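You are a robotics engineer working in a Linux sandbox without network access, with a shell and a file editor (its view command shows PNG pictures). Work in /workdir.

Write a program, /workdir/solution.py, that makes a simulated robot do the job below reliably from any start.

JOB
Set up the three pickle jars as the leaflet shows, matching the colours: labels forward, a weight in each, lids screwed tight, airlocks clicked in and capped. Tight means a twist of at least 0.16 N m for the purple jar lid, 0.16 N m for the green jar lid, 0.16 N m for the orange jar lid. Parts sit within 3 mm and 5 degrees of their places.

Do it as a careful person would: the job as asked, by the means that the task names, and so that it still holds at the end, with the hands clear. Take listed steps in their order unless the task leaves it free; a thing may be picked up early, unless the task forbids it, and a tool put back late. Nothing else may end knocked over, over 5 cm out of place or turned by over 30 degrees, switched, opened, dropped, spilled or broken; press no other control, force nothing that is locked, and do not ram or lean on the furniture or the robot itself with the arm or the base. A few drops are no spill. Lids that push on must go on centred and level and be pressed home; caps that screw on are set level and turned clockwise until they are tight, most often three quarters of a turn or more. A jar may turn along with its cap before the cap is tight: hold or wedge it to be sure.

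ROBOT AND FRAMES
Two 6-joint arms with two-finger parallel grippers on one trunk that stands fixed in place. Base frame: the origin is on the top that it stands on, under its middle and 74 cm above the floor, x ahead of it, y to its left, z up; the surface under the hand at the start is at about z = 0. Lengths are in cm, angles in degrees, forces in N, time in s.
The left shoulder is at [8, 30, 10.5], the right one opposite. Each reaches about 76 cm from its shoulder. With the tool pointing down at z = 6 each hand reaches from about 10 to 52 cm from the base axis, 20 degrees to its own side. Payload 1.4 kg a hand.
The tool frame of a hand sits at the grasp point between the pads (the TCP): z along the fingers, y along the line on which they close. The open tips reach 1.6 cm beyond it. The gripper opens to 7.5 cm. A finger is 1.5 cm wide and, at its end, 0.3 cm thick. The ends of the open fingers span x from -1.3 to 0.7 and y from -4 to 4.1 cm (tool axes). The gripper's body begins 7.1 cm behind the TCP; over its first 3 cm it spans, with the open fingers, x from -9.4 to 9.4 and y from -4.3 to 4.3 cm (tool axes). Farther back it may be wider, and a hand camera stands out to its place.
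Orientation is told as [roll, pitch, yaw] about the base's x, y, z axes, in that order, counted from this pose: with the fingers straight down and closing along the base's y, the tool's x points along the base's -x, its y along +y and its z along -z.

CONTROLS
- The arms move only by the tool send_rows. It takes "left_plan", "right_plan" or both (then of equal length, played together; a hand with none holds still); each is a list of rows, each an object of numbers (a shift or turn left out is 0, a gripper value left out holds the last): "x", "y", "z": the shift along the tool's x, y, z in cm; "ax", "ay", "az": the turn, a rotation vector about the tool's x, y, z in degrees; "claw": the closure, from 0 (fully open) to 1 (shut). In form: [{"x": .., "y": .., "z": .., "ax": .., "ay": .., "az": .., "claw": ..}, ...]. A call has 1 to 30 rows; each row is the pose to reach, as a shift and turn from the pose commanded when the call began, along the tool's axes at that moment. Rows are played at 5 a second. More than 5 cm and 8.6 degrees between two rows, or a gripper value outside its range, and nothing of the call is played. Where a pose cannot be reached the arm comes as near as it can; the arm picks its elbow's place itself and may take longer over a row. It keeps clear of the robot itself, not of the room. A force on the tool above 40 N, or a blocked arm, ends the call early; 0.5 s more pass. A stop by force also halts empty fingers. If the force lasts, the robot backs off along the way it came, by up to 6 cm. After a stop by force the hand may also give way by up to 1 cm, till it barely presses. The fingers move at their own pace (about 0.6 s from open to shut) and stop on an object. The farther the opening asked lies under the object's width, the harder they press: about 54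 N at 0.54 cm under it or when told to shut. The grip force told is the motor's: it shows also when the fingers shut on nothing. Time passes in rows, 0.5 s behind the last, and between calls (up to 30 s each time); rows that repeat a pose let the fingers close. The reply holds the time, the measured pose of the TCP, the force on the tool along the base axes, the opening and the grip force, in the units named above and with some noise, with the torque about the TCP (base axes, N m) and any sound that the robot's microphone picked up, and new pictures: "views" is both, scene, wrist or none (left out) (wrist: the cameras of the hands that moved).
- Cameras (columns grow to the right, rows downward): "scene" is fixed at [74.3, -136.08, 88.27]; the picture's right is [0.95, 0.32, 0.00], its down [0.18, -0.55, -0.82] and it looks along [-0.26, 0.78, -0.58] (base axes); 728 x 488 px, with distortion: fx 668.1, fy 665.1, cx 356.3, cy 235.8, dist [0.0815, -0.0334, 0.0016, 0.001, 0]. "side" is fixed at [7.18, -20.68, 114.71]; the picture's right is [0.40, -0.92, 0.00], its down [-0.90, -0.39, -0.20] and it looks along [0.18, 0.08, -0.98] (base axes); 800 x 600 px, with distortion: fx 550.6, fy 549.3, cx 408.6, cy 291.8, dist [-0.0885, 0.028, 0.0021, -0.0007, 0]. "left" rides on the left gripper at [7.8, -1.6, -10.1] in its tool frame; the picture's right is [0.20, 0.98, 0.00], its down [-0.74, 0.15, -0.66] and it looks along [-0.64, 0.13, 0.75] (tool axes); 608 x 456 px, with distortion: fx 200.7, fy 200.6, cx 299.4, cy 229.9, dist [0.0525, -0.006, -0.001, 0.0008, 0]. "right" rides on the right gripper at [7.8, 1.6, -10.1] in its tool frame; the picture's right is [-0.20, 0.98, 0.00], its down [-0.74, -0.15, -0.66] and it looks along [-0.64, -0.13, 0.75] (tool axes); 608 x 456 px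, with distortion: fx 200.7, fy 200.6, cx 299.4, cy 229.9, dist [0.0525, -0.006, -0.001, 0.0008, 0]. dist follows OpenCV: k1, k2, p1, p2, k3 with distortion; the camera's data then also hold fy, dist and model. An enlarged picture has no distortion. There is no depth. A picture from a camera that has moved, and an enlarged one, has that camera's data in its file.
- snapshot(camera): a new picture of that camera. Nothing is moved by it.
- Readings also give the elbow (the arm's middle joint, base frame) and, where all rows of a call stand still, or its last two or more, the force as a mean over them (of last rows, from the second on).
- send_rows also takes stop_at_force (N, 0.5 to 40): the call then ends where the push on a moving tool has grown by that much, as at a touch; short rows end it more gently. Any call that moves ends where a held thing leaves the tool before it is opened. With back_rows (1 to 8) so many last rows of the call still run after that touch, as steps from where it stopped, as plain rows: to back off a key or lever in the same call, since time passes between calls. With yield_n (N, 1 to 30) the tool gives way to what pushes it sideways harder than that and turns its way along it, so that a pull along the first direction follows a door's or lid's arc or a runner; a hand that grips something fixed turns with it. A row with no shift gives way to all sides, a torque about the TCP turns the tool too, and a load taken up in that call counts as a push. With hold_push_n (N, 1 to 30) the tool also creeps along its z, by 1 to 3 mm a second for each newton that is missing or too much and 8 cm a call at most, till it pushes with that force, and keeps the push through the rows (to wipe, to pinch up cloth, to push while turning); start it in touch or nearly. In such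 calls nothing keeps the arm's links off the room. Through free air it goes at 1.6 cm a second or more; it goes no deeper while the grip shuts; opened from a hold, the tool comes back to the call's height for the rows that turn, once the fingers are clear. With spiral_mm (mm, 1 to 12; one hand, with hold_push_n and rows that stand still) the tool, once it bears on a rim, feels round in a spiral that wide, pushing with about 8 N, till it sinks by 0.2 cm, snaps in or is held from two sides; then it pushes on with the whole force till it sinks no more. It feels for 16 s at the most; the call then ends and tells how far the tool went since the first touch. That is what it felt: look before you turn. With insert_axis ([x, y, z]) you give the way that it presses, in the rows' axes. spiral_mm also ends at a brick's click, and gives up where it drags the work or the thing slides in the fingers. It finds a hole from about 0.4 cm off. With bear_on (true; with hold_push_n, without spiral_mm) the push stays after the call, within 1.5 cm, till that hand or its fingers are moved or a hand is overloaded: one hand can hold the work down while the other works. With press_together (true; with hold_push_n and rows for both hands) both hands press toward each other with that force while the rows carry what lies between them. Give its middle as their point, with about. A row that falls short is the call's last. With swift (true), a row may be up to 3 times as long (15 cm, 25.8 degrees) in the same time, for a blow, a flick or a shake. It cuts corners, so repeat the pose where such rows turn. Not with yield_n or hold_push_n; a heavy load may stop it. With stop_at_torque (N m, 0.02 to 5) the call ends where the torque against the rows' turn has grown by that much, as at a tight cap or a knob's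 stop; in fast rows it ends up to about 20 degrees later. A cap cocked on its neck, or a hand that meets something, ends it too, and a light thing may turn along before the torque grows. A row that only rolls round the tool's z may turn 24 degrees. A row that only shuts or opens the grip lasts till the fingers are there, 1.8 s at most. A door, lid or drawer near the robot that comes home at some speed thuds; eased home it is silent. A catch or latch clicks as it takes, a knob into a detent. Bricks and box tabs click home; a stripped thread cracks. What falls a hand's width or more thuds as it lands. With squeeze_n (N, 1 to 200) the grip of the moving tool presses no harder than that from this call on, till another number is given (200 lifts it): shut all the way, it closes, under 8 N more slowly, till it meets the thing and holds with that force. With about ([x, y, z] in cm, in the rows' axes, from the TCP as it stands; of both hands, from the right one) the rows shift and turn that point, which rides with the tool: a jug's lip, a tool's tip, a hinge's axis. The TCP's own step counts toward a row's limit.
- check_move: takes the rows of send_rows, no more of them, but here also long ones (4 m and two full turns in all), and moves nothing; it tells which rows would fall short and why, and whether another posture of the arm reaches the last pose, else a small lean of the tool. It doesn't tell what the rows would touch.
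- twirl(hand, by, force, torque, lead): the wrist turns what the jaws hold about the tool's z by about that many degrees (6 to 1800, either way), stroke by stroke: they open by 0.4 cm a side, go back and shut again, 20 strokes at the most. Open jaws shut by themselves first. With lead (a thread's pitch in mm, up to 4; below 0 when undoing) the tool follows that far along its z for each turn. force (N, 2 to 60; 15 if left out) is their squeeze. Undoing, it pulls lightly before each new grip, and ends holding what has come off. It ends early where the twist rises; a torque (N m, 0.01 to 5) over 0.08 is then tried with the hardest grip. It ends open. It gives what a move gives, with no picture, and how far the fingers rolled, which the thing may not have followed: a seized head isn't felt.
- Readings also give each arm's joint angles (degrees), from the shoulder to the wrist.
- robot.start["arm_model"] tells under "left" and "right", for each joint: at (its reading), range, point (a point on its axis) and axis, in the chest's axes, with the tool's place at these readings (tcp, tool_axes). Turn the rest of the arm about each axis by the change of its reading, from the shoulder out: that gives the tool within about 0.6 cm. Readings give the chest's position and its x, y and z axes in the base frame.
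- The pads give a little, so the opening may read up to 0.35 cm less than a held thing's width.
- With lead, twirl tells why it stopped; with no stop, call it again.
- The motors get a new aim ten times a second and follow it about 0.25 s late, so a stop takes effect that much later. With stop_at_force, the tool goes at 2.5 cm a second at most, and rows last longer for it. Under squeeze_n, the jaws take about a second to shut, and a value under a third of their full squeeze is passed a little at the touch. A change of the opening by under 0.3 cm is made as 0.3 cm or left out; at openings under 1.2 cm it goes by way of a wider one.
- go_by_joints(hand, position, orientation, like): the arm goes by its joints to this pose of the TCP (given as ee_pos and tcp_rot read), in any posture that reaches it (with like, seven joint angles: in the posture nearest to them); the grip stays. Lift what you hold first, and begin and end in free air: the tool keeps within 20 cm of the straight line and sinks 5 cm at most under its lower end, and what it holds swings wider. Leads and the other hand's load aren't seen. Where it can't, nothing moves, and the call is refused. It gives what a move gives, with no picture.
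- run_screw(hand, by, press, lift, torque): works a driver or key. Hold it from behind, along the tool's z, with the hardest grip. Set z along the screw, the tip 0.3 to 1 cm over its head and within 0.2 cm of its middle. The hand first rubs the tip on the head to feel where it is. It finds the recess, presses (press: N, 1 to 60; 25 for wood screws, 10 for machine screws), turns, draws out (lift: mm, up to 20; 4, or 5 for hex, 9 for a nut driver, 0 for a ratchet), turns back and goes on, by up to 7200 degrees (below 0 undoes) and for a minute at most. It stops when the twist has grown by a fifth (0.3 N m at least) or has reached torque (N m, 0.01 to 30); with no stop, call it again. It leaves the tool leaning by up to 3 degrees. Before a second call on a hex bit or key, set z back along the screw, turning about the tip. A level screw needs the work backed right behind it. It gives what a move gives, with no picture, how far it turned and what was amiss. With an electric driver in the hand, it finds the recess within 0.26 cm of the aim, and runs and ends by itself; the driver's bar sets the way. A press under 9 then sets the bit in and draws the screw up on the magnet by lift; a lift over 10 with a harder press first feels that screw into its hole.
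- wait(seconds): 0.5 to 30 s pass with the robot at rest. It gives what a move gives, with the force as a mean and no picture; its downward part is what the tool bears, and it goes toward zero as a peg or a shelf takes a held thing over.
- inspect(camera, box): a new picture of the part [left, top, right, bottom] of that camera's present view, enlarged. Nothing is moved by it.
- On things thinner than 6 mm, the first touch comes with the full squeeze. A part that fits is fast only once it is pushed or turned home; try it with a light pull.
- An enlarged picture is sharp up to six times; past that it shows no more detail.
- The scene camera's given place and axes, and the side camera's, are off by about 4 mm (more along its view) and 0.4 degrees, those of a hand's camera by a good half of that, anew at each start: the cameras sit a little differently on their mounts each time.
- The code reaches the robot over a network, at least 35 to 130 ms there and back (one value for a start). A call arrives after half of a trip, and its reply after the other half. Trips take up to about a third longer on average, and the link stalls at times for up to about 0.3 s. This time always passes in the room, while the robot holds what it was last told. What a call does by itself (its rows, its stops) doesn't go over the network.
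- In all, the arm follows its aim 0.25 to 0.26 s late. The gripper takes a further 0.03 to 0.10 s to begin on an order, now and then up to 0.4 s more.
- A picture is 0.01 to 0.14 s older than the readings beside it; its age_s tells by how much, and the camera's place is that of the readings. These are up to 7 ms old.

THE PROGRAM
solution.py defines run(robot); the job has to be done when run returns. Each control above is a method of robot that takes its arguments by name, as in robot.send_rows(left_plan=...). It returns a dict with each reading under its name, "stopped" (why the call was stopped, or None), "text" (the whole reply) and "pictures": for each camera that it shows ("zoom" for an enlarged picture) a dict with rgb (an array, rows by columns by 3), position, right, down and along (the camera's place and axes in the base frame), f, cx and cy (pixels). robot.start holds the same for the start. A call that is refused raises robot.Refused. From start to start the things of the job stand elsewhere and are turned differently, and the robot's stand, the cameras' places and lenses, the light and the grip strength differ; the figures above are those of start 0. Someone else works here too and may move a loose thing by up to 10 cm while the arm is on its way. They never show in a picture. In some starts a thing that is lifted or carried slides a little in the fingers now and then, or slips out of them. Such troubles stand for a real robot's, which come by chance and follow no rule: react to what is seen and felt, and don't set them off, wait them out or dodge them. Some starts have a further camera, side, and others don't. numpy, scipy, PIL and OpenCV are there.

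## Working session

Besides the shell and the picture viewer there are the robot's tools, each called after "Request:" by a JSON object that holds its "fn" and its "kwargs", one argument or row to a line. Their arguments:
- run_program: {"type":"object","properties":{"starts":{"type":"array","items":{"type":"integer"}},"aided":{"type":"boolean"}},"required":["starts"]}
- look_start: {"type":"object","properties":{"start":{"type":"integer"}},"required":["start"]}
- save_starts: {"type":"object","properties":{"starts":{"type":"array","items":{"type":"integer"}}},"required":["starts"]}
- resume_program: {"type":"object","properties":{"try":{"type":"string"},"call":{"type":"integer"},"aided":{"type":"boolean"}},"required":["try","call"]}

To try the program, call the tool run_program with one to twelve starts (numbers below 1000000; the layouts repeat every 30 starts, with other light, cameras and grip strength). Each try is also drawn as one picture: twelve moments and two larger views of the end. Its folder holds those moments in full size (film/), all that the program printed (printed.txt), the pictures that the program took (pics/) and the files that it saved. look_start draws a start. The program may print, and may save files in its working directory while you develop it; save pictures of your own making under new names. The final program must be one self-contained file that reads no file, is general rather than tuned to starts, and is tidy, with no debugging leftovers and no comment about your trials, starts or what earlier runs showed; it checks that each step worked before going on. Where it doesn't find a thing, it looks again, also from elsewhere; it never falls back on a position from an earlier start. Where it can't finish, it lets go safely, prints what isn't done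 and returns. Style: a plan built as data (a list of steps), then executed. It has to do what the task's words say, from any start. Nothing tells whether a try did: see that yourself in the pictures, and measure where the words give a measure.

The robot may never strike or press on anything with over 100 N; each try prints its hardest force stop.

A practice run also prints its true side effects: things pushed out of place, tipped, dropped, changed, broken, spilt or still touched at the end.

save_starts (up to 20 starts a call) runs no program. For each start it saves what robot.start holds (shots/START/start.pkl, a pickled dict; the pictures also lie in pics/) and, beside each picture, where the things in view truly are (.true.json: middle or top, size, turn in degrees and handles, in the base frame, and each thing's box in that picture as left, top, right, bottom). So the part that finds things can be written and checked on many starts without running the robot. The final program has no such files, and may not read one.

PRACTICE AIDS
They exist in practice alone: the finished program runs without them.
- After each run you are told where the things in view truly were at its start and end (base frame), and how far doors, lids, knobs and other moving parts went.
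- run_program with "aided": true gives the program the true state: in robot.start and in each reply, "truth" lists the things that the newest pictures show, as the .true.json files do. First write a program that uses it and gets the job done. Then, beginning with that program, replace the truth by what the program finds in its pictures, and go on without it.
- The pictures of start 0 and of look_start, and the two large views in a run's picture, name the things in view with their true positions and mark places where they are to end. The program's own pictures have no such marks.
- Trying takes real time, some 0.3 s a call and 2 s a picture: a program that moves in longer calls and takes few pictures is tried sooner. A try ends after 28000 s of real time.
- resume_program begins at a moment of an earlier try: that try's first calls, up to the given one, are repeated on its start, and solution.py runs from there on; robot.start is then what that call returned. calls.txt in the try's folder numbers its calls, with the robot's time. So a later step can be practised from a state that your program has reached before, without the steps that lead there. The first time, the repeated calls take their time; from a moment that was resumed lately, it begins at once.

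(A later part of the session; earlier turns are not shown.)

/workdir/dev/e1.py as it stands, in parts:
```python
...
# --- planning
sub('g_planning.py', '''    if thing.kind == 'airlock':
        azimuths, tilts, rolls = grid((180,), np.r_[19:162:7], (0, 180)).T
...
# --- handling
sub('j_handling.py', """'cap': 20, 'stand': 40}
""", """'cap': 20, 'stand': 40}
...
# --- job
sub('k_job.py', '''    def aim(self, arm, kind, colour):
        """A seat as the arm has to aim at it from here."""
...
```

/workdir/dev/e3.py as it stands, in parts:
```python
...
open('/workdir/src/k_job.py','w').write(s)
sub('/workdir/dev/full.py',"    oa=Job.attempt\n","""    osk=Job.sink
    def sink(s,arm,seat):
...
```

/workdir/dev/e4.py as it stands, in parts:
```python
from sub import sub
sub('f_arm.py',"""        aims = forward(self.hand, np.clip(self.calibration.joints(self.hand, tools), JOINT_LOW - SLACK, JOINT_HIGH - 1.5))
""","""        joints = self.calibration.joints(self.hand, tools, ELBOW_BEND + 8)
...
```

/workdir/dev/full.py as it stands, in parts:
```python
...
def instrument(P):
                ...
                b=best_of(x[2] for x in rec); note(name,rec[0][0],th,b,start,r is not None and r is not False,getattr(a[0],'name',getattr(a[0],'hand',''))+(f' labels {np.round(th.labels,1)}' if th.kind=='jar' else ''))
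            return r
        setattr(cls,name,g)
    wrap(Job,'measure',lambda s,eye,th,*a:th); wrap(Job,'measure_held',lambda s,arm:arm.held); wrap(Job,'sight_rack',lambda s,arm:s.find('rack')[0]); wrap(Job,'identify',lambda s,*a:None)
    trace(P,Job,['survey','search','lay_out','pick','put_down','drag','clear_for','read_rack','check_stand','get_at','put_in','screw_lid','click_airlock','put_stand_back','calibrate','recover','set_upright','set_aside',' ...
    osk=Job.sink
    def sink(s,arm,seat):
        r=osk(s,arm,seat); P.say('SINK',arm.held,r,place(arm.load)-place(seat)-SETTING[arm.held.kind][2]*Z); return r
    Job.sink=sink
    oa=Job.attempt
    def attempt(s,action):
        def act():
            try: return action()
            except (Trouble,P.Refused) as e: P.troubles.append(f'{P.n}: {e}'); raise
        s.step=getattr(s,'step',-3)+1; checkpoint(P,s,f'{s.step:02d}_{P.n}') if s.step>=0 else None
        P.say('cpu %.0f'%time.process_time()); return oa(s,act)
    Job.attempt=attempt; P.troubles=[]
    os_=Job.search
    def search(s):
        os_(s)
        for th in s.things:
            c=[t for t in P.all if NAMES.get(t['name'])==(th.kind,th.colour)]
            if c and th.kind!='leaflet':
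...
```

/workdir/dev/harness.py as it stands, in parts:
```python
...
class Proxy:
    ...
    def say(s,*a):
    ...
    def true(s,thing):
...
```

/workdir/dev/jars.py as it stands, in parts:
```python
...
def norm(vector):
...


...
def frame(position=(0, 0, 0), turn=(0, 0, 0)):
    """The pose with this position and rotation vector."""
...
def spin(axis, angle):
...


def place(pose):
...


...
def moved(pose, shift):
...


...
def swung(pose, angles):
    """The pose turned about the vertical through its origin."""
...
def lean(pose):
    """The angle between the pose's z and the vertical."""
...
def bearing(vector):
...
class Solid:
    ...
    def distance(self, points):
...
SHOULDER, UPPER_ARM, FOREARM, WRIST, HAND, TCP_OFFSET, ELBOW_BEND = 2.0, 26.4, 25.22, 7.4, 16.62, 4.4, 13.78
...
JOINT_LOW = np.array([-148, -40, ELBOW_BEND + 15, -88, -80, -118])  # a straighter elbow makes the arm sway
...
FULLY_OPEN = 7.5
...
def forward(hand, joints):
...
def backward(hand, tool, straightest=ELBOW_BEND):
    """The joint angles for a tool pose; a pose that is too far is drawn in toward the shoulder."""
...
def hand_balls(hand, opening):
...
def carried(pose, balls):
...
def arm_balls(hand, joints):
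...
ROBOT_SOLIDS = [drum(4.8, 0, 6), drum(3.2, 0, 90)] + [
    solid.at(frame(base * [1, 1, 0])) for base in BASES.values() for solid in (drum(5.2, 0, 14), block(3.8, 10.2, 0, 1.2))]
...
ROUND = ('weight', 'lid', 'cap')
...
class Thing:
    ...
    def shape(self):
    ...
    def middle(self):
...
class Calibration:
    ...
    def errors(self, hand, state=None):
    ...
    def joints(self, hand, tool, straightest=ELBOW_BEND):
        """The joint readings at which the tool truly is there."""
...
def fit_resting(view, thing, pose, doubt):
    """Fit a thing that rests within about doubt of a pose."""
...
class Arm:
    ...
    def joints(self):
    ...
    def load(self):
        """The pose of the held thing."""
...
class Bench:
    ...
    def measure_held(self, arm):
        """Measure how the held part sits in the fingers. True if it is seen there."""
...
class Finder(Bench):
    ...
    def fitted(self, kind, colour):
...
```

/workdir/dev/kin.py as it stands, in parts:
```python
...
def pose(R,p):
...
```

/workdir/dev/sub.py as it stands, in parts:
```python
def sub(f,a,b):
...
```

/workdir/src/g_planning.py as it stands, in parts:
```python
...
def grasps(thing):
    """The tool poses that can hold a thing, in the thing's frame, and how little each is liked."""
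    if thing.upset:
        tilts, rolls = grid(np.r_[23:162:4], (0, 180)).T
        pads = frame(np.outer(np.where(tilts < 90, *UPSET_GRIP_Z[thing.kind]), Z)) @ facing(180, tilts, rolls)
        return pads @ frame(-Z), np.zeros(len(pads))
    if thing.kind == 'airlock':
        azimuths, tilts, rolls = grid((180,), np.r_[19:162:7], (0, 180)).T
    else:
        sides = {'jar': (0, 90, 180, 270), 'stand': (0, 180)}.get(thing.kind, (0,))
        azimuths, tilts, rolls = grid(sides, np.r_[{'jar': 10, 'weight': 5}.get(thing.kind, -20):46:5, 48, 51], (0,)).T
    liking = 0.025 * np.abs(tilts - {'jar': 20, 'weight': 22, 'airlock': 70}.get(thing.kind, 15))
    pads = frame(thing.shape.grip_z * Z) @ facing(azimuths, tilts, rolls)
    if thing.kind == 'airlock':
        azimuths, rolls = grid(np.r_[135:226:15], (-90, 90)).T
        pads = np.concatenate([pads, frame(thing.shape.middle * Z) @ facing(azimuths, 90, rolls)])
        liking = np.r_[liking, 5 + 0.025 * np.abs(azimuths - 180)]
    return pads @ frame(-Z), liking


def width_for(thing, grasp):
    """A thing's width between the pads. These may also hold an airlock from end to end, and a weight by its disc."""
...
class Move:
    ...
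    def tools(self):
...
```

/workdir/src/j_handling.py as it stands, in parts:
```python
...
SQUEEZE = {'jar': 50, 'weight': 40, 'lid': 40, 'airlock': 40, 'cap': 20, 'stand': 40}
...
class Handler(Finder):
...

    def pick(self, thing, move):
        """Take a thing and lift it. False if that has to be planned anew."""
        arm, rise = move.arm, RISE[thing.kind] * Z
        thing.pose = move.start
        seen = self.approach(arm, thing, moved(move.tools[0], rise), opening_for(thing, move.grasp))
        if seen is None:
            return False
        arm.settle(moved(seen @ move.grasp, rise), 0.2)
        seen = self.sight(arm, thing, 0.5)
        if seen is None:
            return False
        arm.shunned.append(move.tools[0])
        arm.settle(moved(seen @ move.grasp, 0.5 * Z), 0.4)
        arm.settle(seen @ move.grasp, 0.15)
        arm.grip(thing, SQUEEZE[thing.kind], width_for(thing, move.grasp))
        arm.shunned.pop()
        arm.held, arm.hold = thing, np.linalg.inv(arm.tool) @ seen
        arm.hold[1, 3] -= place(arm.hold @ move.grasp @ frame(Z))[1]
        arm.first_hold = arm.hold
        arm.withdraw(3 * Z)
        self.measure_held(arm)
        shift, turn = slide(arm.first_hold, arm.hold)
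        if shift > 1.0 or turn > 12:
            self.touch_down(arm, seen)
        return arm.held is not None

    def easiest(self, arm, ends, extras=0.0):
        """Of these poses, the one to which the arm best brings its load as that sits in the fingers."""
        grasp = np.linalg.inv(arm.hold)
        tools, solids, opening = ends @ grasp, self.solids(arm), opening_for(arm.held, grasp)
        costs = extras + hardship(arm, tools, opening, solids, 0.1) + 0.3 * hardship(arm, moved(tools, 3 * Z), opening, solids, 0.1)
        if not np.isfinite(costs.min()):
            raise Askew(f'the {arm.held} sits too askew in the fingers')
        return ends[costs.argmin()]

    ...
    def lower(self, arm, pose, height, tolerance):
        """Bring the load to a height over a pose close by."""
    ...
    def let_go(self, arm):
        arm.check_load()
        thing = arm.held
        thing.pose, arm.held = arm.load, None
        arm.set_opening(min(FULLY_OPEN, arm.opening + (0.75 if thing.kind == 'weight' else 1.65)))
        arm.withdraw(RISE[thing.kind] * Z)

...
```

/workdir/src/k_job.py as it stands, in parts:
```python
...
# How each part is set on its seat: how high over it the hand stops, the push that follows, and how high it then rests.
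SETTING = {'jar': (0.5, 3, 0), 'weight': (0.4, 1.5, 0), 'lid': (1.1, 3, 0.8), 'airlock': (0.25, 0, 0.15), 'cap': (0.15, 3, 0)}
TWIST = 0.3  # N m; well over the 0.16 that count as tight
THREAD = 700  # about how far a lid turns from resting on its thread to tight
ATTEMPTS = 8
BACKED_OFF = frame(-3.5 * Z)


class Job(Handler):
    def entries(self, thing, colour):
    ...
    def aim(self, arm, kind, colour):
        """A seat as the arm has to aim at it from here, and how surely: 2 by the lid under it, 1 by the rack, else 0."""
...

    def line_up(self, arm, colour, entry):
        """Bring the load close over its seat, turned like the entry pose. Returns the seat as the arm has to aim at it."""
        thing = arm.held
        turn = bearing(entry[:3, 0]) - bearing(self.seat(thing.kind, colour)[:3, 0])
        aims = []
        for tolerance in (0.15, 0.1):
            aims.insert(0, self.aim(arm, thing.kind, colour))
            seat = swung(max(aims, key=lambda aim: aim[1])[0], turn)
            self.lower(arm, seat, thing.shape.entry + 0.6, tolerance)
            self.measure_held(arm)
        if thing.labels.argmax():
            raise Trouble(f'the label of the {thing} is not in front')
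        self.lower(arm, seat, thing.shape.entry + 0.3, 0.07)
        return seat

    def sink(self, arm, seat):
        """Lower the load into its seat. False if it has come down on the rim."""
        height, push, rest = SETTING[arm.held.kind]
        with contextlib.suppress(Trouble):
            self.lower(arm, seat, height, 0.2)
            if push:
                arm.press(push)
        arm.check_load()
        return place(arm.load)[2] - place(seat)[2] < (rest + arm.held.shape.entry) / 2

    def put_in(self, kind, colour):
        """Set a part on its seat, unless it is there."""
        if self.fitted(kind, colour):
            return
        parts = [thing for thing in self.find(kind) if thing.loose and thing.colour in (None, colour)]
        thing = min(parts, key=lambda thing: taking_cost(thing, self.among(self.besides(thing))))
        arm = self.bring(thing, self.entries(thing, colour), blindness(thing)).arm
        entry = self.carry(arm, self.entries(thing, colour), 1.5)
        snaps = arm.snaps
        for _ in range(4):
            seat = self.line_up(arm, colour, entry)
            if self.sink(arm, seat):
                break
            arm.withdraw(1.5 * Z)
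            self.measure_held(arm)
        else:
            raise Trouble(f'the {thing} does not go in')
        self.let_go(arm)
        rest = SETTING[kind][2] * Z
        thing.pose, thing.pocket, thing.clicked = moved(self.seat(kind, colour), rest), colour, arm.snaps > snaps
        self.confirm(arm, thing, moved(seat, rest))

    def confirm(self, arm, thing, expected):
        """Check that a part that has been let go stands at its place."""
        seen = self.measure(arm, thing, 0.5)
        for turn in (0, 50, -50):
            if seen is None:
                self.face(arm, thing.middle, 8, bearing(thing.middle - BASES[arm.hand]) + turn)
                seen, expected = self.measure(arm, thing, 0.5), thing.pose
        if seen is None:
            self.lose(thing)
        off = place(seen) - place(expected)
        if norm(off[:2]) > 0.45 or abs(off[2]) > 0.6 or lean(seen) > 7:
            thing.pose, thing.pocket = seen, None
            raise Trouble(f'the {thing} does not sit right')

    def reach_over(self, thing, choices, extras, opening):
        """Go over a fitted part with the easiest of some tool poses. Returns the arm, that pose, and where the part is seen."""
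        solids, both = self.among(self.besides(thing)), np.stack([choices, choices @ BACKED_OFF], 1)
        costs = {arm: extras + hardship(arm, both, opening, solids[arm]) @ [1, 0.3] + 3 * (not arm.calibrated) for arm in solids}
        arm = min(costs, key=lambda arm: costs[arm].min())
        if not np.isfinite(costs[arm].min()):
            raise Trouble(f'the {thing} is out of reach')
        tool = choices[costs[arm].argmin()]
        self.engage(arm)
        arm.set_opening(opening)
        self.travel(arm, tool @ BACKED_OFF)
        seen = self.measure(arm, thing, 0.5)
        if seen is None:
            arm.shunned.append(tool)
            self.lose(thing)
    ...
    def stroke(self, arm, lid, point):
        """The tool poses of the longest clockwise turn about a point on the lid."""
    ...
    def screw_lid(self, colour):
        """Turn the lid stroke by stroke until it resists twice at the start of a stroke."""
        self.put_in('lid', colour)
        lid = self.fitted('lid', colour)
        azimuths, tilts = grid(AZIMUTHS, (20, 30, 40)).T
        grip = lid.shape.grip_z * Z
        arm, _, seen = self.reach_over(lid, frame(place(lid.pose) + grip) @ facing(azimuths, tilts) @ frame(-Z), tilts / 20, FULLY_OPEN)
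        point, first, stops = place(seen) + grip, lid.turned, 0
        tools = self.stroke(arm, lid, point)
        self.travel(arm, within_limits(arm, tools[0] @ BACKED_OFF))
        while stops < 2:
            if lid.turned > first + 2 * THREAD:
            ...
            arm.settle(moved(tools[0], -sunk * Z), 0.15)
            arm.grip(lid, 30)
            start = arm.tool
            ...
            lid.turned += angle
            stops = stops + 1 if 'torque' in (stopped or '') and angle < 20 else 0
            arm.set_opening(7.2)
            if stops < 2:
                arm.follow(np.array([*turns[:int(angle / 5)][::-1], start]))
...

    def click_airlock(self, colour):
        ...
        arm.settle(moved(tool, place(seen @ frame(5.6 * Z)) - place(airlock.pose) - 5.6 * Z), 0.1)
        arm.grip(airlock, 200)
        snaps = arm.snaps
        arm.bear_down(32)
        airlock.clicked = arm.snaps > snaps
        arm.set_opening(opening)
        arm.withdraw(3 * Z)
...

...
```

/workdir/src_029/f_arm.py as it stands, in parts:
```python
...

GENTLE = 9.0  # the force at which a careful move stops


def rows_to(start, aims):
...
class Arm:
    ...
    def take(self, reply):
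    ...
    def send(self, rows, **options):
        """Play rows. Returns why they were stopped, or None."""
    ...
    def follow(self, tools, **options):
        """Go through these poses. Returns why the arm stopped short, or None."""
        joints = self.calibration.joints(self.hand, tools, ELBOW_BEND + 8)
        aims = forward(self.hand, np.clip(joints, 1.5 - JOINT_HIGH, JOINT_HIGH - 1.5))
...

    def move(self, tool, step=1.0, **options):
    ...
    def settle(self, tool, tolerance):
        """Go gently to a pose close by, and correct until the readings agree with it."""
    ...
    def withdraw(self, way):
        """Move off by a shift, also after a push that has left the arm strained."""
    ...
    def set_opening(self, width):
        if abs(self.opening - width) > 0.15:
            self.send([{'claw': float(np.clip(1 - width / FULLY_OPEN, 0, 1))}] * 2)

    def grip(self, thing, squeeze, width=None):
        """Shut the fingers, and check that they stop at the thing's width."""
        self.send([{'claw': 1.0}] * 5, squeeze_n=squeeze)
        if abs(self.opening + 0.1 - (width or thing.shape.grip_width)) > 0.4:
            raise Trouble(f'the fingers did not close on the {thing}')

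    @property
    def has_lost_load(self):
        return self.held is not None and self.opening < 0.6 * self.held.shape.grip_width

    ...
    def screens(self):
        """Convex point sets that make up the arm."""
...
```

```bash
cd /workdir/dev && python lg.py 031_start9 72 100 '.' 200 | grep -v identify | cut -c1-230; echo; python lg.py 031_start9 535 566 '.' 230
```

```text
[72] == get_at green airlock@[73.48 -53.22 2.13] arr(372 4 4) arr(372 1)
[72] == drag green airlock@[73.48 -53.22 2.13] Drag(right cost 10.9 gain [-1.54 0.71 0] tilt 56)
[73] R1 pos [73.41 -54.77 9.07] F [0.2 -1.1 0.5] w 0.0 42.0
[74] R1 pos [73.12 -54.65 7.84] F [4.3 -1.8 -0.7] w 0.0 41.8
[75] m green airlock ok q 0.53 vis 1.00 moved [-0.4 0 0.1 -0.1 0.4 -0.5] at [73.47 -53.28 1.7] lean 88.1 err [0.17 -0.48 0.2] tilt 90 yaw -114.0 -115 right
[76] R6 pos [73.12 -54.72 5.25] F [-5.3 2.2 0.2] w 0.0 42.0
[77] R1 pos [73.1 -54.65 5.13] F [-2.0 2.6 0.1] w 0.0 41.8
[78] R6 hold_push_n: 2 pos [73.36 -54.87 4.69] F [-0.93 0.68 1.63] w 0.0 41.5
[79] R10 hold_push_n: 2 pos [71.14 -53.99 5.02] F [4.8 -2.0 4.6] w 0.0 41.9
[80] R5 pos [70.58 -53.69 6.58] F [-0.4 0.7 -1.3] w 0.0 41.6
[81] R3 pos [70.97 -54.07 8.92] F [6.2 -4.0 -0.4] w 0.0 41.6
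[82] ~ green airlock [73.3 -52.8 1.5] -> [71.8 -52.2 1.5] yaw -114.0 157.0 tilt 90
[82] m green airlock ok q 0.53 vis 1.00 moved [-0.5 0.1 0 0.7 0.2 1.2] at [71.82 -52.56 1.69] lean 87.9 err [0.02 -0.36 0.19] tilt 90 yaw 157.0 -114 right
[83] == pick green airlock@[71.82 -52.56 2.13] Move(right cost 15.6 final to [8.65 8 1.48] tilts [54.03 30])
[84] R2 pos [71.02 -54.07 9.1] F [1.56 -0.54 -0.49] w 7.5 0.1
[85] R23 pos [70.09 -52.4 8.83] F [4.1 -0.9 1.3] w 7.5 0.1
[86] R1 pos [70.62 -52.59 8.61] F [-6.2 1.7 -0.5] w 7.5 0.0
[87] ~ green airlock [71.8 -52.2 1.5] -> [71.9 -52.2 1.5] yaw 157.0 157.0 tilt 90
[87] m green airlock ok q 0.40 vis 1.00 moved [-0.4 -0.5 -0.4 -2 -0.7 -1.1] at [72.45 -52.45 1.82] lean 89.4 err [0.55 -0.25 0.32] tilt 90 yaw 157.0 -116 right
[88] R2 pos [71.4 -52.73 8.97] F [-4.2 1.1 0.3] w 7.5 0.0
[89] R1 pos [71.09 -52.75 6.19] F [-20.7 6.5 -7.2] w 7.5 0.0 STOP stopped in row 1 (right hand): the force on the tool changed by as much as was asked; the commanded pose now lies on the rows line as 
[90] R5 pos [70.31 -52.4 5.4] F [5.3 -2.0 0.3] w 7.5 0.0 STOP stopped in row 2 (right hand): the force on the tool passed its limit at 40 N (the readings are from after the stop); the commanded pose i
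[91] R6 pos [70.37 -52.39 5.07] F [4.8 -1.1 -0.2] w 7.5 0.0 STOP stopped in row 3 (right hand): the force on the tool passed its limit at 40 N (the readings are from after the stop); the commanded pos
[91] !! pick the right hand is held back
[91] !! lay_out the right hand is held back
[91] == recover
[92] wait seconds: 0.5 pos [70.37 -52.39 5.1] F [4.43 -1.48 -0.69] w 7.5 0.1 
[93] wait seconds: 0.5 pos [70.37 -52.39 5.12] F [4.23 -1.53 -0.43] w 7.5 0.0 
[94] R6 pos [67.67 -51.59 13.19] F [4.0 -1.0 0.4] w 7.5 0.0 
[94] == search
[94] == set_upright
[94] == lay_out
[95] ~ green airlock [71.9 -52.2 1.5] -> [71.6 -52.1 1.5] yaw 157.0 155.0 tilt 90
[95] ~ airlock stand [65.8 -41.0 0.9] -> [65.3 -40.5 0.9] yaw -45.0 -46.0 tilt 0
[95] == get_at green airlock@[72.45 -52.45 2.13] arr(372 4 4) arr(372 1)
[95] == clear_for green airlock@[72.45 -52.45 2.13] Drag(right cost 8.0 gain [-1.53 0.74 0] tilt 50) [stand@[65.86 -41.23 0.9]]
[96] == pick stand@[65.86 -41.23 0.9] Move(right cost 4.4 final to [28 -4 0] tilts [40 40])
[97] R2 pos [67.64 -51.57 13.7] F [-2.89 1.09 -1.2] w 6.2 0.0 
[98] R7 pos [65.09 -40.86 6.84] F [-3.6 -0.1 -1.1] w 6.2 0.0 
[99] R1 pos [65.16 -40.92 7.07] F [-6.5 0.2 -1.7] w 6.2 0.1 
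[100] m stand ok q 0.92 vis 0.82 moved [0.1 -0.1 0.2 0 0.1 -1.6] at [65.81 -41.07 1.06] lean 0.1 err [0.51 -0.57 0.16] tilt 0 yaw -46.0 133 right

[535] R5 pos [47.5 -30.61 15.74] F [-3.0 1.0 -1.6] w 7.21 0.1 
[536] ~ jar of carrots [47.3 -30.4 5.5] -> [47.4 -30.3 5.5] yaw -45.0 -44.0 tilt 0
[536] ~ pickle weight [47.2 -30.5 8.4] -> [47.3 -30.2 8.4] yaw -28.0 -26.0 tilt 0
[536] ~ orange jar lid [47.3 -30.4 10.8] -> [47.4 -30.3 10.0] yaw -21.0 -20.0 tilt 0
[536] sight_rack rack ok q 0.62 vis 0.52 moved [0.1 -0.1 0 -0.1 -0.1 -0.1] at [40.35 -23.57 1.2] lean 0.1 right
[537] m orange lid ok q 0.75 vis 1.00 moved [0 0 -0.1 -0.7 0 0] at [47.38 -30.55 9.9] lean 0.7 err [-0.02 -0.25 -0.1] tilt 0 yaw -20.0 -45 right
[537] CHECKPOINT 09_537
[537] cpu 158
[537] == screw_lid green
[537] == put_in lid green
[538] == pick green lid@[12.64 17.49 1.2] Move(right cost 3.0 final to [40.34 -23.46 10.7] tilts [15 15])
[539] R2 pos [47.48 -30.58 15.75] F [-1.4 0.06 -0.65] w 7.5 0.1 
[540] R30 pos [11.42 17.28 15.07] F [-1.5 -5.0 -1.8] w 7.5 0.1 
[541] R5 pos [11.76 19.71 7.07] F [-0.5 -1.7 0.1] w 7.5 0.0 
[542] m green lid ok q 0.75 vis 1.00 moved [0.3 0.1 0.7 0 -0.1 0] at [12.39 17.68 1.9] lean 0.1 err [0.19 0.18 0.7] tilt 0 yaw 4.0 120 right
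[543] R2 pos [11.71 19.85 7.34] F [0.6 3.7 1.4] w 7.5 0.2 
[544] R1 pos [11.56 19.82 7.31] F [0.5 1.3 -0.1] w 7.5 0.0 
[545] R1 pos [11.41 19.76 7.52] F [0.3 3.3 0.0] w 7.5 0.0 
[546] m green lid ok q 0.74 vis 1.00 moved [0.1 0.1 0.9 0 -0.2 0] at [12.26 17.69 2.06] lean 0.3 err [0.06 0.19 0.86] tilt 0 yaw 4.0 120 right
[547] R7 pos [11.39 19.64 6.39] F [0.0 1.5 0.9] w 7.5 0.1 right hand out of reach approached as far as the arm can: row 4 (row 4: the arm would meet the robots body; short by 0.3 cm and 0.0 degrees) 
[548] R4 pos [11.38 19.64 6.39] F [0.3 1.6 0.6] w 7.5 0.0 right hand out of reach approached as far as the arm can: row 1 (row 1: the arm would meet the robots body; short by 0.5 cm and 0.0 degrees) 
[549] R4 pos [11.38 19.64 6.38] F [-0.3 1.2 0.9] w 7.5 0.0 right hand out of reach approached as far as the arm can: row 1 (row 1: the arm would meet the robots body; short by 0.5 cm and 0.0 degrees) 
[549] !! pick the right hand is held back
[549] !! put_in the right hand is held back
[549] !! screw_lid the right hand is held back
[549] == recover
[550] wait seconds: 0.5 pos [11.38 19.64 6.38] F [0.17 1.48 0.54] w 7.5 0.0 
[551] wait seconds: 0.5 pos [11.38 19.63 6.38] F [0.48 1.61 0.19] w 7.5 0.1 
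[552] R5 pos [11.26 18.91 12.57] F [0.7 4.2 1.2] w 7.5 0.1 
[552] == search
[552] == set_upright
[552] == screw_lid green
[552] == put_in lid green
[553] == pick green lid@[12.26 17.69 1.2] Move(right cost 4.1 final to [40.34 -23.46 10.7] tilts [25.28 25])
[554] R9 pos [11.21 19.55 7.78] F [-0.2 3.3 0.4] w 7.5 0.1 right hand out of reach approached as far as the arm can: row 9 (row 9: the arm would meet the robots body; short by 0.6 cm and 3.0 degrees) 
[554] !! pick the right arm did not get there: a pose is out of reach
[554] !! put_in the right arm did not get there: a pose is out of reach
[554] !! screw_lid the right arm did not get there: a pose is out of reach
[554] == recover
[555] wait seconds: 0.5 pos [11.21 19.54 7.78] F [0.78 3.44 0.24] w 7.5 0.1 
[556] wait seconds: 0.5 pos [11.21 19.54 7.78] F [0.31 3.16 0.27] w 7.5 0.1 
[557] R4 pos [11.28 19.51 13.8] F [0.1 -2.2 -1.6] w 7.5 0.1 
[557] == search
[557] == set_upright
[557] == screw_lid green
[557] == put_in lid green
[558] == pick green lid@[12.26 17.69 1.2] Move(right cost 4.5 final to [40.34 -23.46 10.7] tilts [30.23 30])
[559] R13 pos [11.73 19.67 6.88] F [-2.0 -5.3 -1.5] w 7.5 0.1 
[560] m green lid ok q 0.79 vis 1.00 moved [-0.2 -0.1 0.6 -0.1 -0.1 0] at [12.5 17.7 1.84] lean 0.4 err [0.3 0.2 0.64] tilt 0 yaw 4.0 150 right
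[561] R2 pos [11.93 19.81 7.42] F [-1.4 -4.0 -0.2] w 7.5 0.2 
[562] m green lid ok q 0.77 vis 1.00 moved [0 0 0.6 -0.1 -0.1 0] at [12.53 17.73 1.84] lean 0.6 err [0.33 0.23 0.64] tilt 0 yaw 4.0 150 right
[563] R7 pos [11.96 19.57 4.32] F [-0.2 -0.2 1.2] w 7.5 0.0 
[564] R2 pos [12.0 19.8 3.67] F [0.6 2.2 0.2] w 7.5 0.2 
[565] R5 squeeze_n: 40 pos [11.99 19.74 3.6] F [0.46 1.84 1.84] w 5.78 37.0 
[566] R3 pos [11.96 19.99 6.55] F [0.5 1.5 0.0] w 5.78 36.7 
```

```bash
cd /workdir/dev && cat > /tmp/q.py <<'EOF'
import sys; sys.path.insert(0,'/workdir/dev')
from full import *
n,B,_=pickle.load(open('/workdir/runs/031_start9/cp_09_537.pkl','rb')); arm=B.arms['right']; cal=B.calibration
def rd(fn):
    v=pickle.load(open('/workdir/runs/031_start9/fits/'+fn,'rb'))[0]; e=cal.errors('right')
    tool=v.pose@np.linalg.inv(frame(e[12:15],e[15:])@cal.mounts['right']); return forward('right',cal.joints('right',tool))
r=rd('0087_measure_airlock.pkl'); print(place(r),backward('right',r))
for p in ([71.4,-52.73,8.97],[71.09,-52.75,6.19]): print(backward('right',moved(r,p-place(r))))
for fn,p in (('0546_measure_lid.pkl',[11.38,19.64,6.39]),('0562_measure_lid.pkl',[12.0,19.8,3.67])):
    r=rd(fn); r=moved(r,p-place(r)); q=backward('right',r); print(q,'tilt',180-lean(r),'az',bearing(r[:3,2]))
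    A=np.vstack([arm_balls('right',q),carried(r,hand_balls('right',7.5))]); 
    for s in ROBOT_SOLIDS[:4]:
        d=s.distance(A[:,:3])-A[:,3]; print('  ',place(s.pose),d.min().round(1),d.argmin(),A[d.argmin()])
EOF
python /tmp/q.py; grep -n -A1 -E "^ *(88|89|90)\b" /workdir/runs/031_start9/calls.txt | cut -c1-300 | head
```

```text
[ 70.52 -52.67   9.17] [-17.63  61.14  37.79  22.43   6.83  -1.16]
[-17.42  66.65  27.53  27.2    7.01  -1.05]
[-17.53  63.35  40.33  17.7    6.92  -1.11]
[ 84.09  46.6   52.7   64.12  -8.47 -38.21] tilt 18.56704214420418 az 111.6543810914914
   [0. 0. 3.] 12.2 47 [ 7.3  14.01 11.36  0.  ]
   [ 0.  0. 45.] 2.3 3 [ 8.8  -2.98 29.11  3.8 ]
   [ 6. 30.  7.] 0.9 88 [10.92 26.39 13.62  0.  ]
   [ 6.  30.   0.6] 3.8 13 [ 7.65 18.67  4.86  0.  ]
[ 78.46  42.92  66.76  55.28 -27.93 -72.02] tilt 31.43331928804355 az 142.36422129860006
   [0. 0. 3.] 12.3 50 [ 7.76 14.2  10.55  0.  ]
   [ 0.  0. 45.] 5.1 3 [11.19 -4.58 29.22  3.8 ]
   [ 6. 30.  7.] 0.4 94 [ 9.55 26.75 14.37  0.  ]
   [ 6.  30.   0.6] 2.8 13 [ 9.03 17.26  2.29  0.  ]
88:88 123.2 s send_rows
89:89 124.7 s send_rows
90:90 125.7 s send_rows
91-91 126.8 s send_rows
```

```bash
cd /workdir/dev && cp -r ../src ../src_031 && cat > e2.py <<'EOF'
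from sub import sub
sub('f_arm.py',"GENTLE = 9.0  # the force at which a careful move stops\n","GENTLE = 9.0  # the force at which a careful move stops\nLIGHT = 6.0  # a squeeze under which the pads give way before a jar tips\n")
sub('f_arm.py',"self.calibration.joints(self.hand, tools, ELBOW_BEND + 8)","self.calibration.joints(self.hand, tools, JOINT_LOW[2] + 3)")
sub('f_arm.py',"""        if abs(self.opening - width) > 0.15:
            self.send([{'claw': float(np.clip(1 - width / FULLY_OPEN, 0, 1))}] * 2)
""","""        if abs(self.opening - width) > 0.15:
            rows = [{'claw': float(np.clip(1 - width / FULLY_OPEN, 0, 1))}] * 2
            self.send(rows, **({'squeeze_n': 40} if width < self.opening else {}))

    def squeeze(self, force):
        self.send([{'claw': 1.0}] * 3, squeeze_n=force)

    def release(self, width):
        \"\"\"Open from a slack grip, so that a tipped jar settles softly: a jolt would shift the weight in it.\"\"\"
        self.squeeze(1)
        self.set_opening(width)
""")
sub('g_planning.py',"'weight': 22, 'airlock': 70","'weight': 25, 'airlock': 70")
sub('j_handling.py',"""        arm.shunned.append(move.tools[0])
        arm.settle(moved(seen @ move.grasp, 0.5 * Z), 0.4)
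        arm.settle(seen @ move.grasp, 0.15)
        arm.grip(thing, SQUEEZE[thing.kind], width_for(thing, move.grasp))
        arm.shunned.pop()
        arm.held, arm.hold = thing, np.linalg.inv(arm.tool) @ seen
        arm.hold[1, 3] -= place(arm.hold @ move.grasp @ frame(Z))[1]
        arm.first_hold = arm.hold
        arm.withdraw(3 * Z)
""","""        arm.shunned.append(move.tools[0])
        self.take(arm, thing, seen, move.grasp, SQUEEZE[thing.kind])
        arm.shunned.pop()
        arm.withdraw(3 * Z)
""")
sub('j_handling.py',"""    def pick(self, thing, move):
""","""    def take(self, arm, thing, pose, grasp, squeeze):
        \"\"\"Come down on a thing that lies at this pose, and shut the fingers on it.\"\"\"
        arm.settle(moved(pose @ grasp, 0.5 * Z), 0.4)
        arm.settle(pose @ grasp, 0.15)
        arm.grip(thing, squeeze, width_for(thing, grasp))
        arm.held, arm.hold = thing, np.linalg.inv(arm.tool) @ pose
        arm.hold[1, 3] -= place(arm.hold @ grasp @ frame(Z))[1]
        arm.first_hold = arm.hold

    def pick(self, thing, move):
""")
sub('j_handling.py',"arm.set_opening(min(FULLY_OPEN, arm.opening + (0.75","arm.release(min(FULLY_OPEN, arm.opening + (0.75")
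sub('k_job.py',"'weight': (0.4, 1.5, 0)","'weight': (0.3, 1.5, 0)")
sub('k_job.py',"BACKED_OFF = frame(-3.5 * Z)\n","""BACKED_OFF = frame(-3.5 * Z)
# Where a part is aimed at, from its seat, in one try after another.
GROPING = np.vstack([np.zeros((2, 3)), 0.25 * spin(Z, [0, 180, 60, 240, 120, 300])[:, :3, 0]])
""")
sub('k_job.py',"""    def line_up(self, arm, colour, entry):
        \"\"\"Bring the load close over its seat, turned like the entry pose. Returns the seat as the arm has to aim at it.\"\"\"
""","""    def line_up(self, arm, colour, entry, offset):
        \"\"\"Bring the load close over its seat, turned like the entry pose. Returns the pose that it is to sink to.\"\"\"
""")
sub('k_job.py',"seat = swung(max(aims, key=lambda aim: aim[1])[0], turn)","seat = moved(swung(max(aims, key=lambda aim: aim[1])[0], turn), offset)")
sub('k_job.py',"""        with contextlib.suppress(Trouble):
            self.lower(arm, seat, height, 0.2)
            if push:
""","""        if arm.held.kind in ROUND:
            arm.squeeze(LIGHT)
        with contextlib.suppress(Trouble):
            self.lower(arm, seat, height, 0.07 if arm.held.kind == 'weight' else 0.2)
            if push:
""")
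sub('k_job.py',"""        for _ in range(4):
            seat = self.line_up(arm, colour, entry)
""","""        for offset in GROPING:
            seat = self.line_up(arm, colour, entry, offset)
""")
sub('k_job.py',"""        thing.pose, thing.pocket, thing.clicked = moved(self.seat(kind, colour), rest), colour, arm.snaps > snaps
        self.confirm(arm, thing, moved(seat, rest))
""","""        thing.pose, thing.pocket, thing.clicked = moved(self.seat(kind, colour), rest), colour, arm.snaps > snaps
        if kind == 'weight':
            self.centre(arm, thing, seat)
        self.confirm(arm, thing, moved(seat, rest - offset))

    def off_centre(self, arm, weight):
        \"\"\"Where a weight is seen, and how far from the axis of its jar; that is zero unless both are made out.\"\"\"
        jar, points = self.fitted('jar', weight.pocket), weight.points()
        view = self.view(arm, weight, points + 0.75 * np.sign(points - weight.middle))
        disc = fit_resting(view, weight, weight.pose, 0.5)
        view.screens.append(weight.points(disc.pose))
        glass = fit_resting(view, jar, jar.pose, 0.3)
        to_disc = place(disc.pose @ frame(0.45 * Z)) - place(view.pose)
        to_axis = place(glass.pose @ frame((weight.shape.seat - jar.shape.seat + 0.45) * Z)) - place(view.pose)
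        return place(disc.pose), (to_disc * to_axis[2] / to_disc[2] - to_axis) * (min(disc.quality, glass.quality) > 0.45)

    def centre(self, arm, weight, seat):
        \"\"\"A weight has play in its jar: take it anew and set it right until it lies in the middle.\"\"\"
        grasp, pocket = np.linalg.inv(arm.hold), weight.pocket
        for _ in range(3):
            seen, off = self.off_centre(arm, weight)
            if not 0.13 < norm(off) < 0.9:
                return
            pose = moved(seat, (seen - place(seat)) * [1, 1, 0])
            arm.settle(moved(pose @ grasp, 1.5 * Z), 0.1)
            self.take(arm, weight, pose, grasp, LIGHT)
            self.measure_held(arm)
            self.sink(arm, moved(pose, -off))
            self.let_go(arm)
            weight.pose = self.seat('weight', pocket)
""")
sub('k_job.py',"grasp, pocket = np.linalg.inv(arm.hold), weight.pocket","grasp = np.linalg.inv(arm.hold)")
sub('k_job.py',"self.seat('weight', pocket)","self.seat('weight', weight.pocket)")
sub('k_job.py',"""        \"\"\"Turn the lid stroke by stroke until it resists twice at the start of a stroke.\"\"\"""","""        \"\"\"Run the lid down with a light grip, then turn it firmly until it resists twice at the start of a stroke.\"\"\"""")
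sub('k_job.py',"arm.grip(lid, 30)","arm.grip(lid, LIGHT)\n            if stops or lid.turned > THREAD:\n                arm.squeeze(30)")
sub('k_job.py',"            arm.set_opening(7.2)\n","            arm.release(7.2)\n")
sub('k_job.py',"        arm.grip(airlock, 200)\n","        arm.grip(airlock, LIGHT)\n        arm.squeeze(200)\n")
sub('k_job.py',"""        airlock.clicked = arm.snaps > snaps
        arm.set_opening(opening)""","""        airlock.clicked = arm.snaps > snaps
        arm.release(opening)""")
sub('k_job.py',"ATTEMPTS = 8","ATTEMPTS = 10")
sub('/workdir/dev/full.py',"    Job.sink=sink\n","""    Job.sink=sink
    ooc=Job.off_centre
    def off_centre(s,arm,w):
        r=ooc(s,arm,w); t=P.true(w); j=P.true(s.fitted('jar',w.pocket))
        P.say('OFF',r[1][:2],'true',(np.array(t['centre'])-j['centre'])[:2] if t and j else None); return r
    Job.off_centre=off_centre
""")
EOF
cat sub.py; python e2.py && bash build.sh && grep -n "def send_rows" -A12 mock.py | head -30
```

```text
def sub(f,a,b):
    f='/workdir/src/'+f if '/' not in f else f
    s=open(f).read(); assert s.count(a)==1,(f,a,s.count(a)); open(f,'w').write(s.replace(a,b))
14:    def send_rows(s,**kw):
15-        s.calls+=1
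16-        for h in J.BASES:
17-            rows=kw.get(h+'_plan')
18-            if rows:
19-                assert len(rows)<=30
20-                v=np.array([[0]*6]+[[r.get(k,0) for k in ('x','y','z','ax','ay','az')] for r in rows]); Ts=s.T[h]@J.frame(v[:,:3],v[:,3:])
21-                d=J.between(Ts[:-1],Ts[1:]); assert J.norm(d[:,:3]).max()<=5 and J.norm(d[:,3:]).max()<=8.6,d
22-                s.T[h]=Ts[-1]; s.rows+=len(rows)
23-                if 'claw' in rows[-1]: s.w[h]=7.5*(1-rows[-1]['claw'])
24-        return s.reply()
25-    def pic(s,cam):
26-        p=dict(s.start['pictures'][cam])
```

```bash
cd /workdir; cat dev/build.sh; cat dev/wrapper_full.py; wc -l src/*; cat dev/full.py
```

```text
#!/bin/bash
cd /workdir/src; cat [a-z]_*.py > /workdir/dev/jars.py
import sys, os; sys.path.insert(0,'/workdir/dev')
import full
def run(robot): full.run(robot, no_side=int(os.getcwd().split('start')[-1]) in (3, 9, 13, 22, 26, 12))
   176 src/a_geometry.py
   110 src/b_robot.py
   122 src/c_things.py
   296 src/d_vision.py
   162 src/e_finding.py
   193 src/f_arm.py
   314 src/g_planning.py
   198 src/h_bench.py
   284 src/i_finder.py
   216 src/j_handling.py
   309 src/k_job.py
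  2380 total
"""Runs the built program with logging; the truth (aided) is used for the log only."""
from harness import *
import jars
from jars import *
def pack(view):
    v=View.__new__(View); v.__dict__.update(view.__dict__)
    v.image=cv2.imencode('.png',np.clip(view.image,0,255).round().astype(np.uint8))[1]; return v
def unpack(v):
    v.image=cv2.imdecode(v.image,1).astype(np.float32); return v
def instrument(P):
    os.makedirs('fits',exist_ok=True); rec=[]; of=jars.fit
    def fit(view,thing,*a,**k):
        f=of(view,thing,*a,**k); rec.append((view,thing,f,a)); return f
    jars.fit=fit
    def note(tag,view,thing,f,start,ok,extra=''):
        t=P.true(thing) if thing.kind in NAMES_KINDS else None
        mid=place(f.pose)+f.pose[:3,2]*{'jar':4.7,'weight':1.225}.get(thing.kind,thing.shape.middle)
        P.say(f'  {tag}',thing,'ok' if ok else 'NO','q %.2f vis %.2f'%(f.quality,f.in_sight),np.array(f.by_piece) if tag=='identify' else '','moved',between(start,f.pose).round(1),'at',mid,'lean %.1f'%lean(f.pose),*(['err',mid-t['centre'],'tilt',t['tilt'],'yaw',t['yaw'],'%.0f'%bearing(f.pose[:3,2 if thing.kind=='airlock' else 0])] if t else []),extra)
        im=dbg.draw(view,thing,start,k=1,col=(255,0,0)); im=dbg.draw(view,thing,f.pose,im,k=1)
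        fn=f'fits/{P.n:04d}_{tag}_{thing.kind}'; Image.fromarray(im).save(fn+'.jpg',quality=85)
        pickle.dump((pack(view),thing,start,f,t),open(fn+'.pkl','wb'))
    def wrap(cls,name,getthing):
        f0=getattr(cls,name)
        def g(s,*a,**k):
            rec.clear(); th=getthing(s,*a); start=None if th is None else (a[0].load if name=='measure_held' else th.pose).copy()
            r=f0(s,*a,**k)
            if name=='identify':
                for kind in PARTS:
                    c=[x for x in rec if x[1].kind==kind]
                    if c:
                        b=best_of(x[2] for x in c); view,thing,_,aa=next(x for x in c if x[2] is b); thing=Thing(kind,thing.colour,b.pose)
                        note(name,view,thing,b,aa[0],r[0] is not None and r[0].kind==kind,'merit %.2f'%r[1])
            elif rec:
                b=best_of(x[2] for x in rec); note(name,rec[0][0],th,b,start,r is not None and r is not False,getattr(a[0],'name',getattr(a[0],'hand',''))+(f' labels {np.round(th.labels,1)}' if th.kind=='jar' else ''))
            return r
        setattr(cls,name,g)
    wrap(Job,'measure',lambda s,eye,th,*a:th); wrap(Job,'measure_held',lambda s,arm:arm.held); wrap(Job,'sight_rack',lambda s,arm:s.find('rack')[0]); wrap(Job,'identify',lambda s,*a:None)
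    trace(P,Job,['survey','search','lay_out','pick','put_down','drag','clear_for','read_rack','check_stand','get_at','put_in','screw_lid','click_airlock','put_stand_back','calibrate','recover','set_upright','set_aside','lose','clear_hands'])
    osk=Job.sink
    def sink(s,arm,seat):
        r=osk(s,arm,seat); P.say('SINK',arm.held,r,place(arm.load)-place(seat)-SETTING[arm.held.kind][2]*Z); return r
    Job.sink=sink
    ooc=Job.off_centre
    def off_centre(s,arm,w):
        r=ooc(s,arm,w); t=P.true(w); j=P.true(s.fitted('jar',w.pocket))
        P.say('OFF',r[1][:2],'true',(np.array(t['centre'])-j['centre'])[:2] if t and j else None); return r
    Job.off_centre=off_centre
    oa=Job.attempt
    def attempt(s,action):
        def act():
            try: return action()
            except (Trouble,P.Refused) as e: P.troubles.append(f'{P.n}: {e}'); raise
        s.step=getattr(s,'step',-3)+1; checkpoint(P,s,f'{s.step:02d}_{P.n}') if s.step>=0 else None
        P.say('cpu %.0f'%time.process_time()); return oa(s,act)
    Job.attempt=attempt; P.troubles=[]
    os_=Job.search
    def search(s):
        os_(s)
        for th in s.things:
            c=[t for t in P.all if NAMES.get(t['name'])==(th.kind,th.colour)]
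            if c and th.kind!='leaflet':
                t=min(c,key=lambda t:norm(np.array(t['centre'])-th.middle)); e=norm((th.middle-t['centre'])[:2])
                if e>1.6: P.say('BAD',th,th.middle,t); P.troubles.append(f'{P.n}: BAD {th} {e:.1f}')
    Job.search=search
NAMES_KINDS=(*PARTS,'stand')
def finish(P):
    print('calls',P.n,'t',P.last_t,'cpu %.0f'%time.process_time(),'MB',__import__('resource').getrusage(0).ru_maxrss//1024,*P.troubles[:14],sep=' | ')
def run(robot,no_side=False):
    if no_side: robot.start['pictures'].pop('side',None)
    P=Proxy(robot); instrument(P); oi=Job.__init__
    def init(s,r): oi(s,r); P.B=s
    Job.__init__=init
    try: jars.run(P)
    except Capped: print('CAPPED')
    finally: finish(P)
def resume(robot,path,upto=None):
    P,B,_=restore(robot,path); instrument(P); k=B.step; B.step-=1
    try: B.execute(B.plan()[k:upto])
    finally: finish(P)
```

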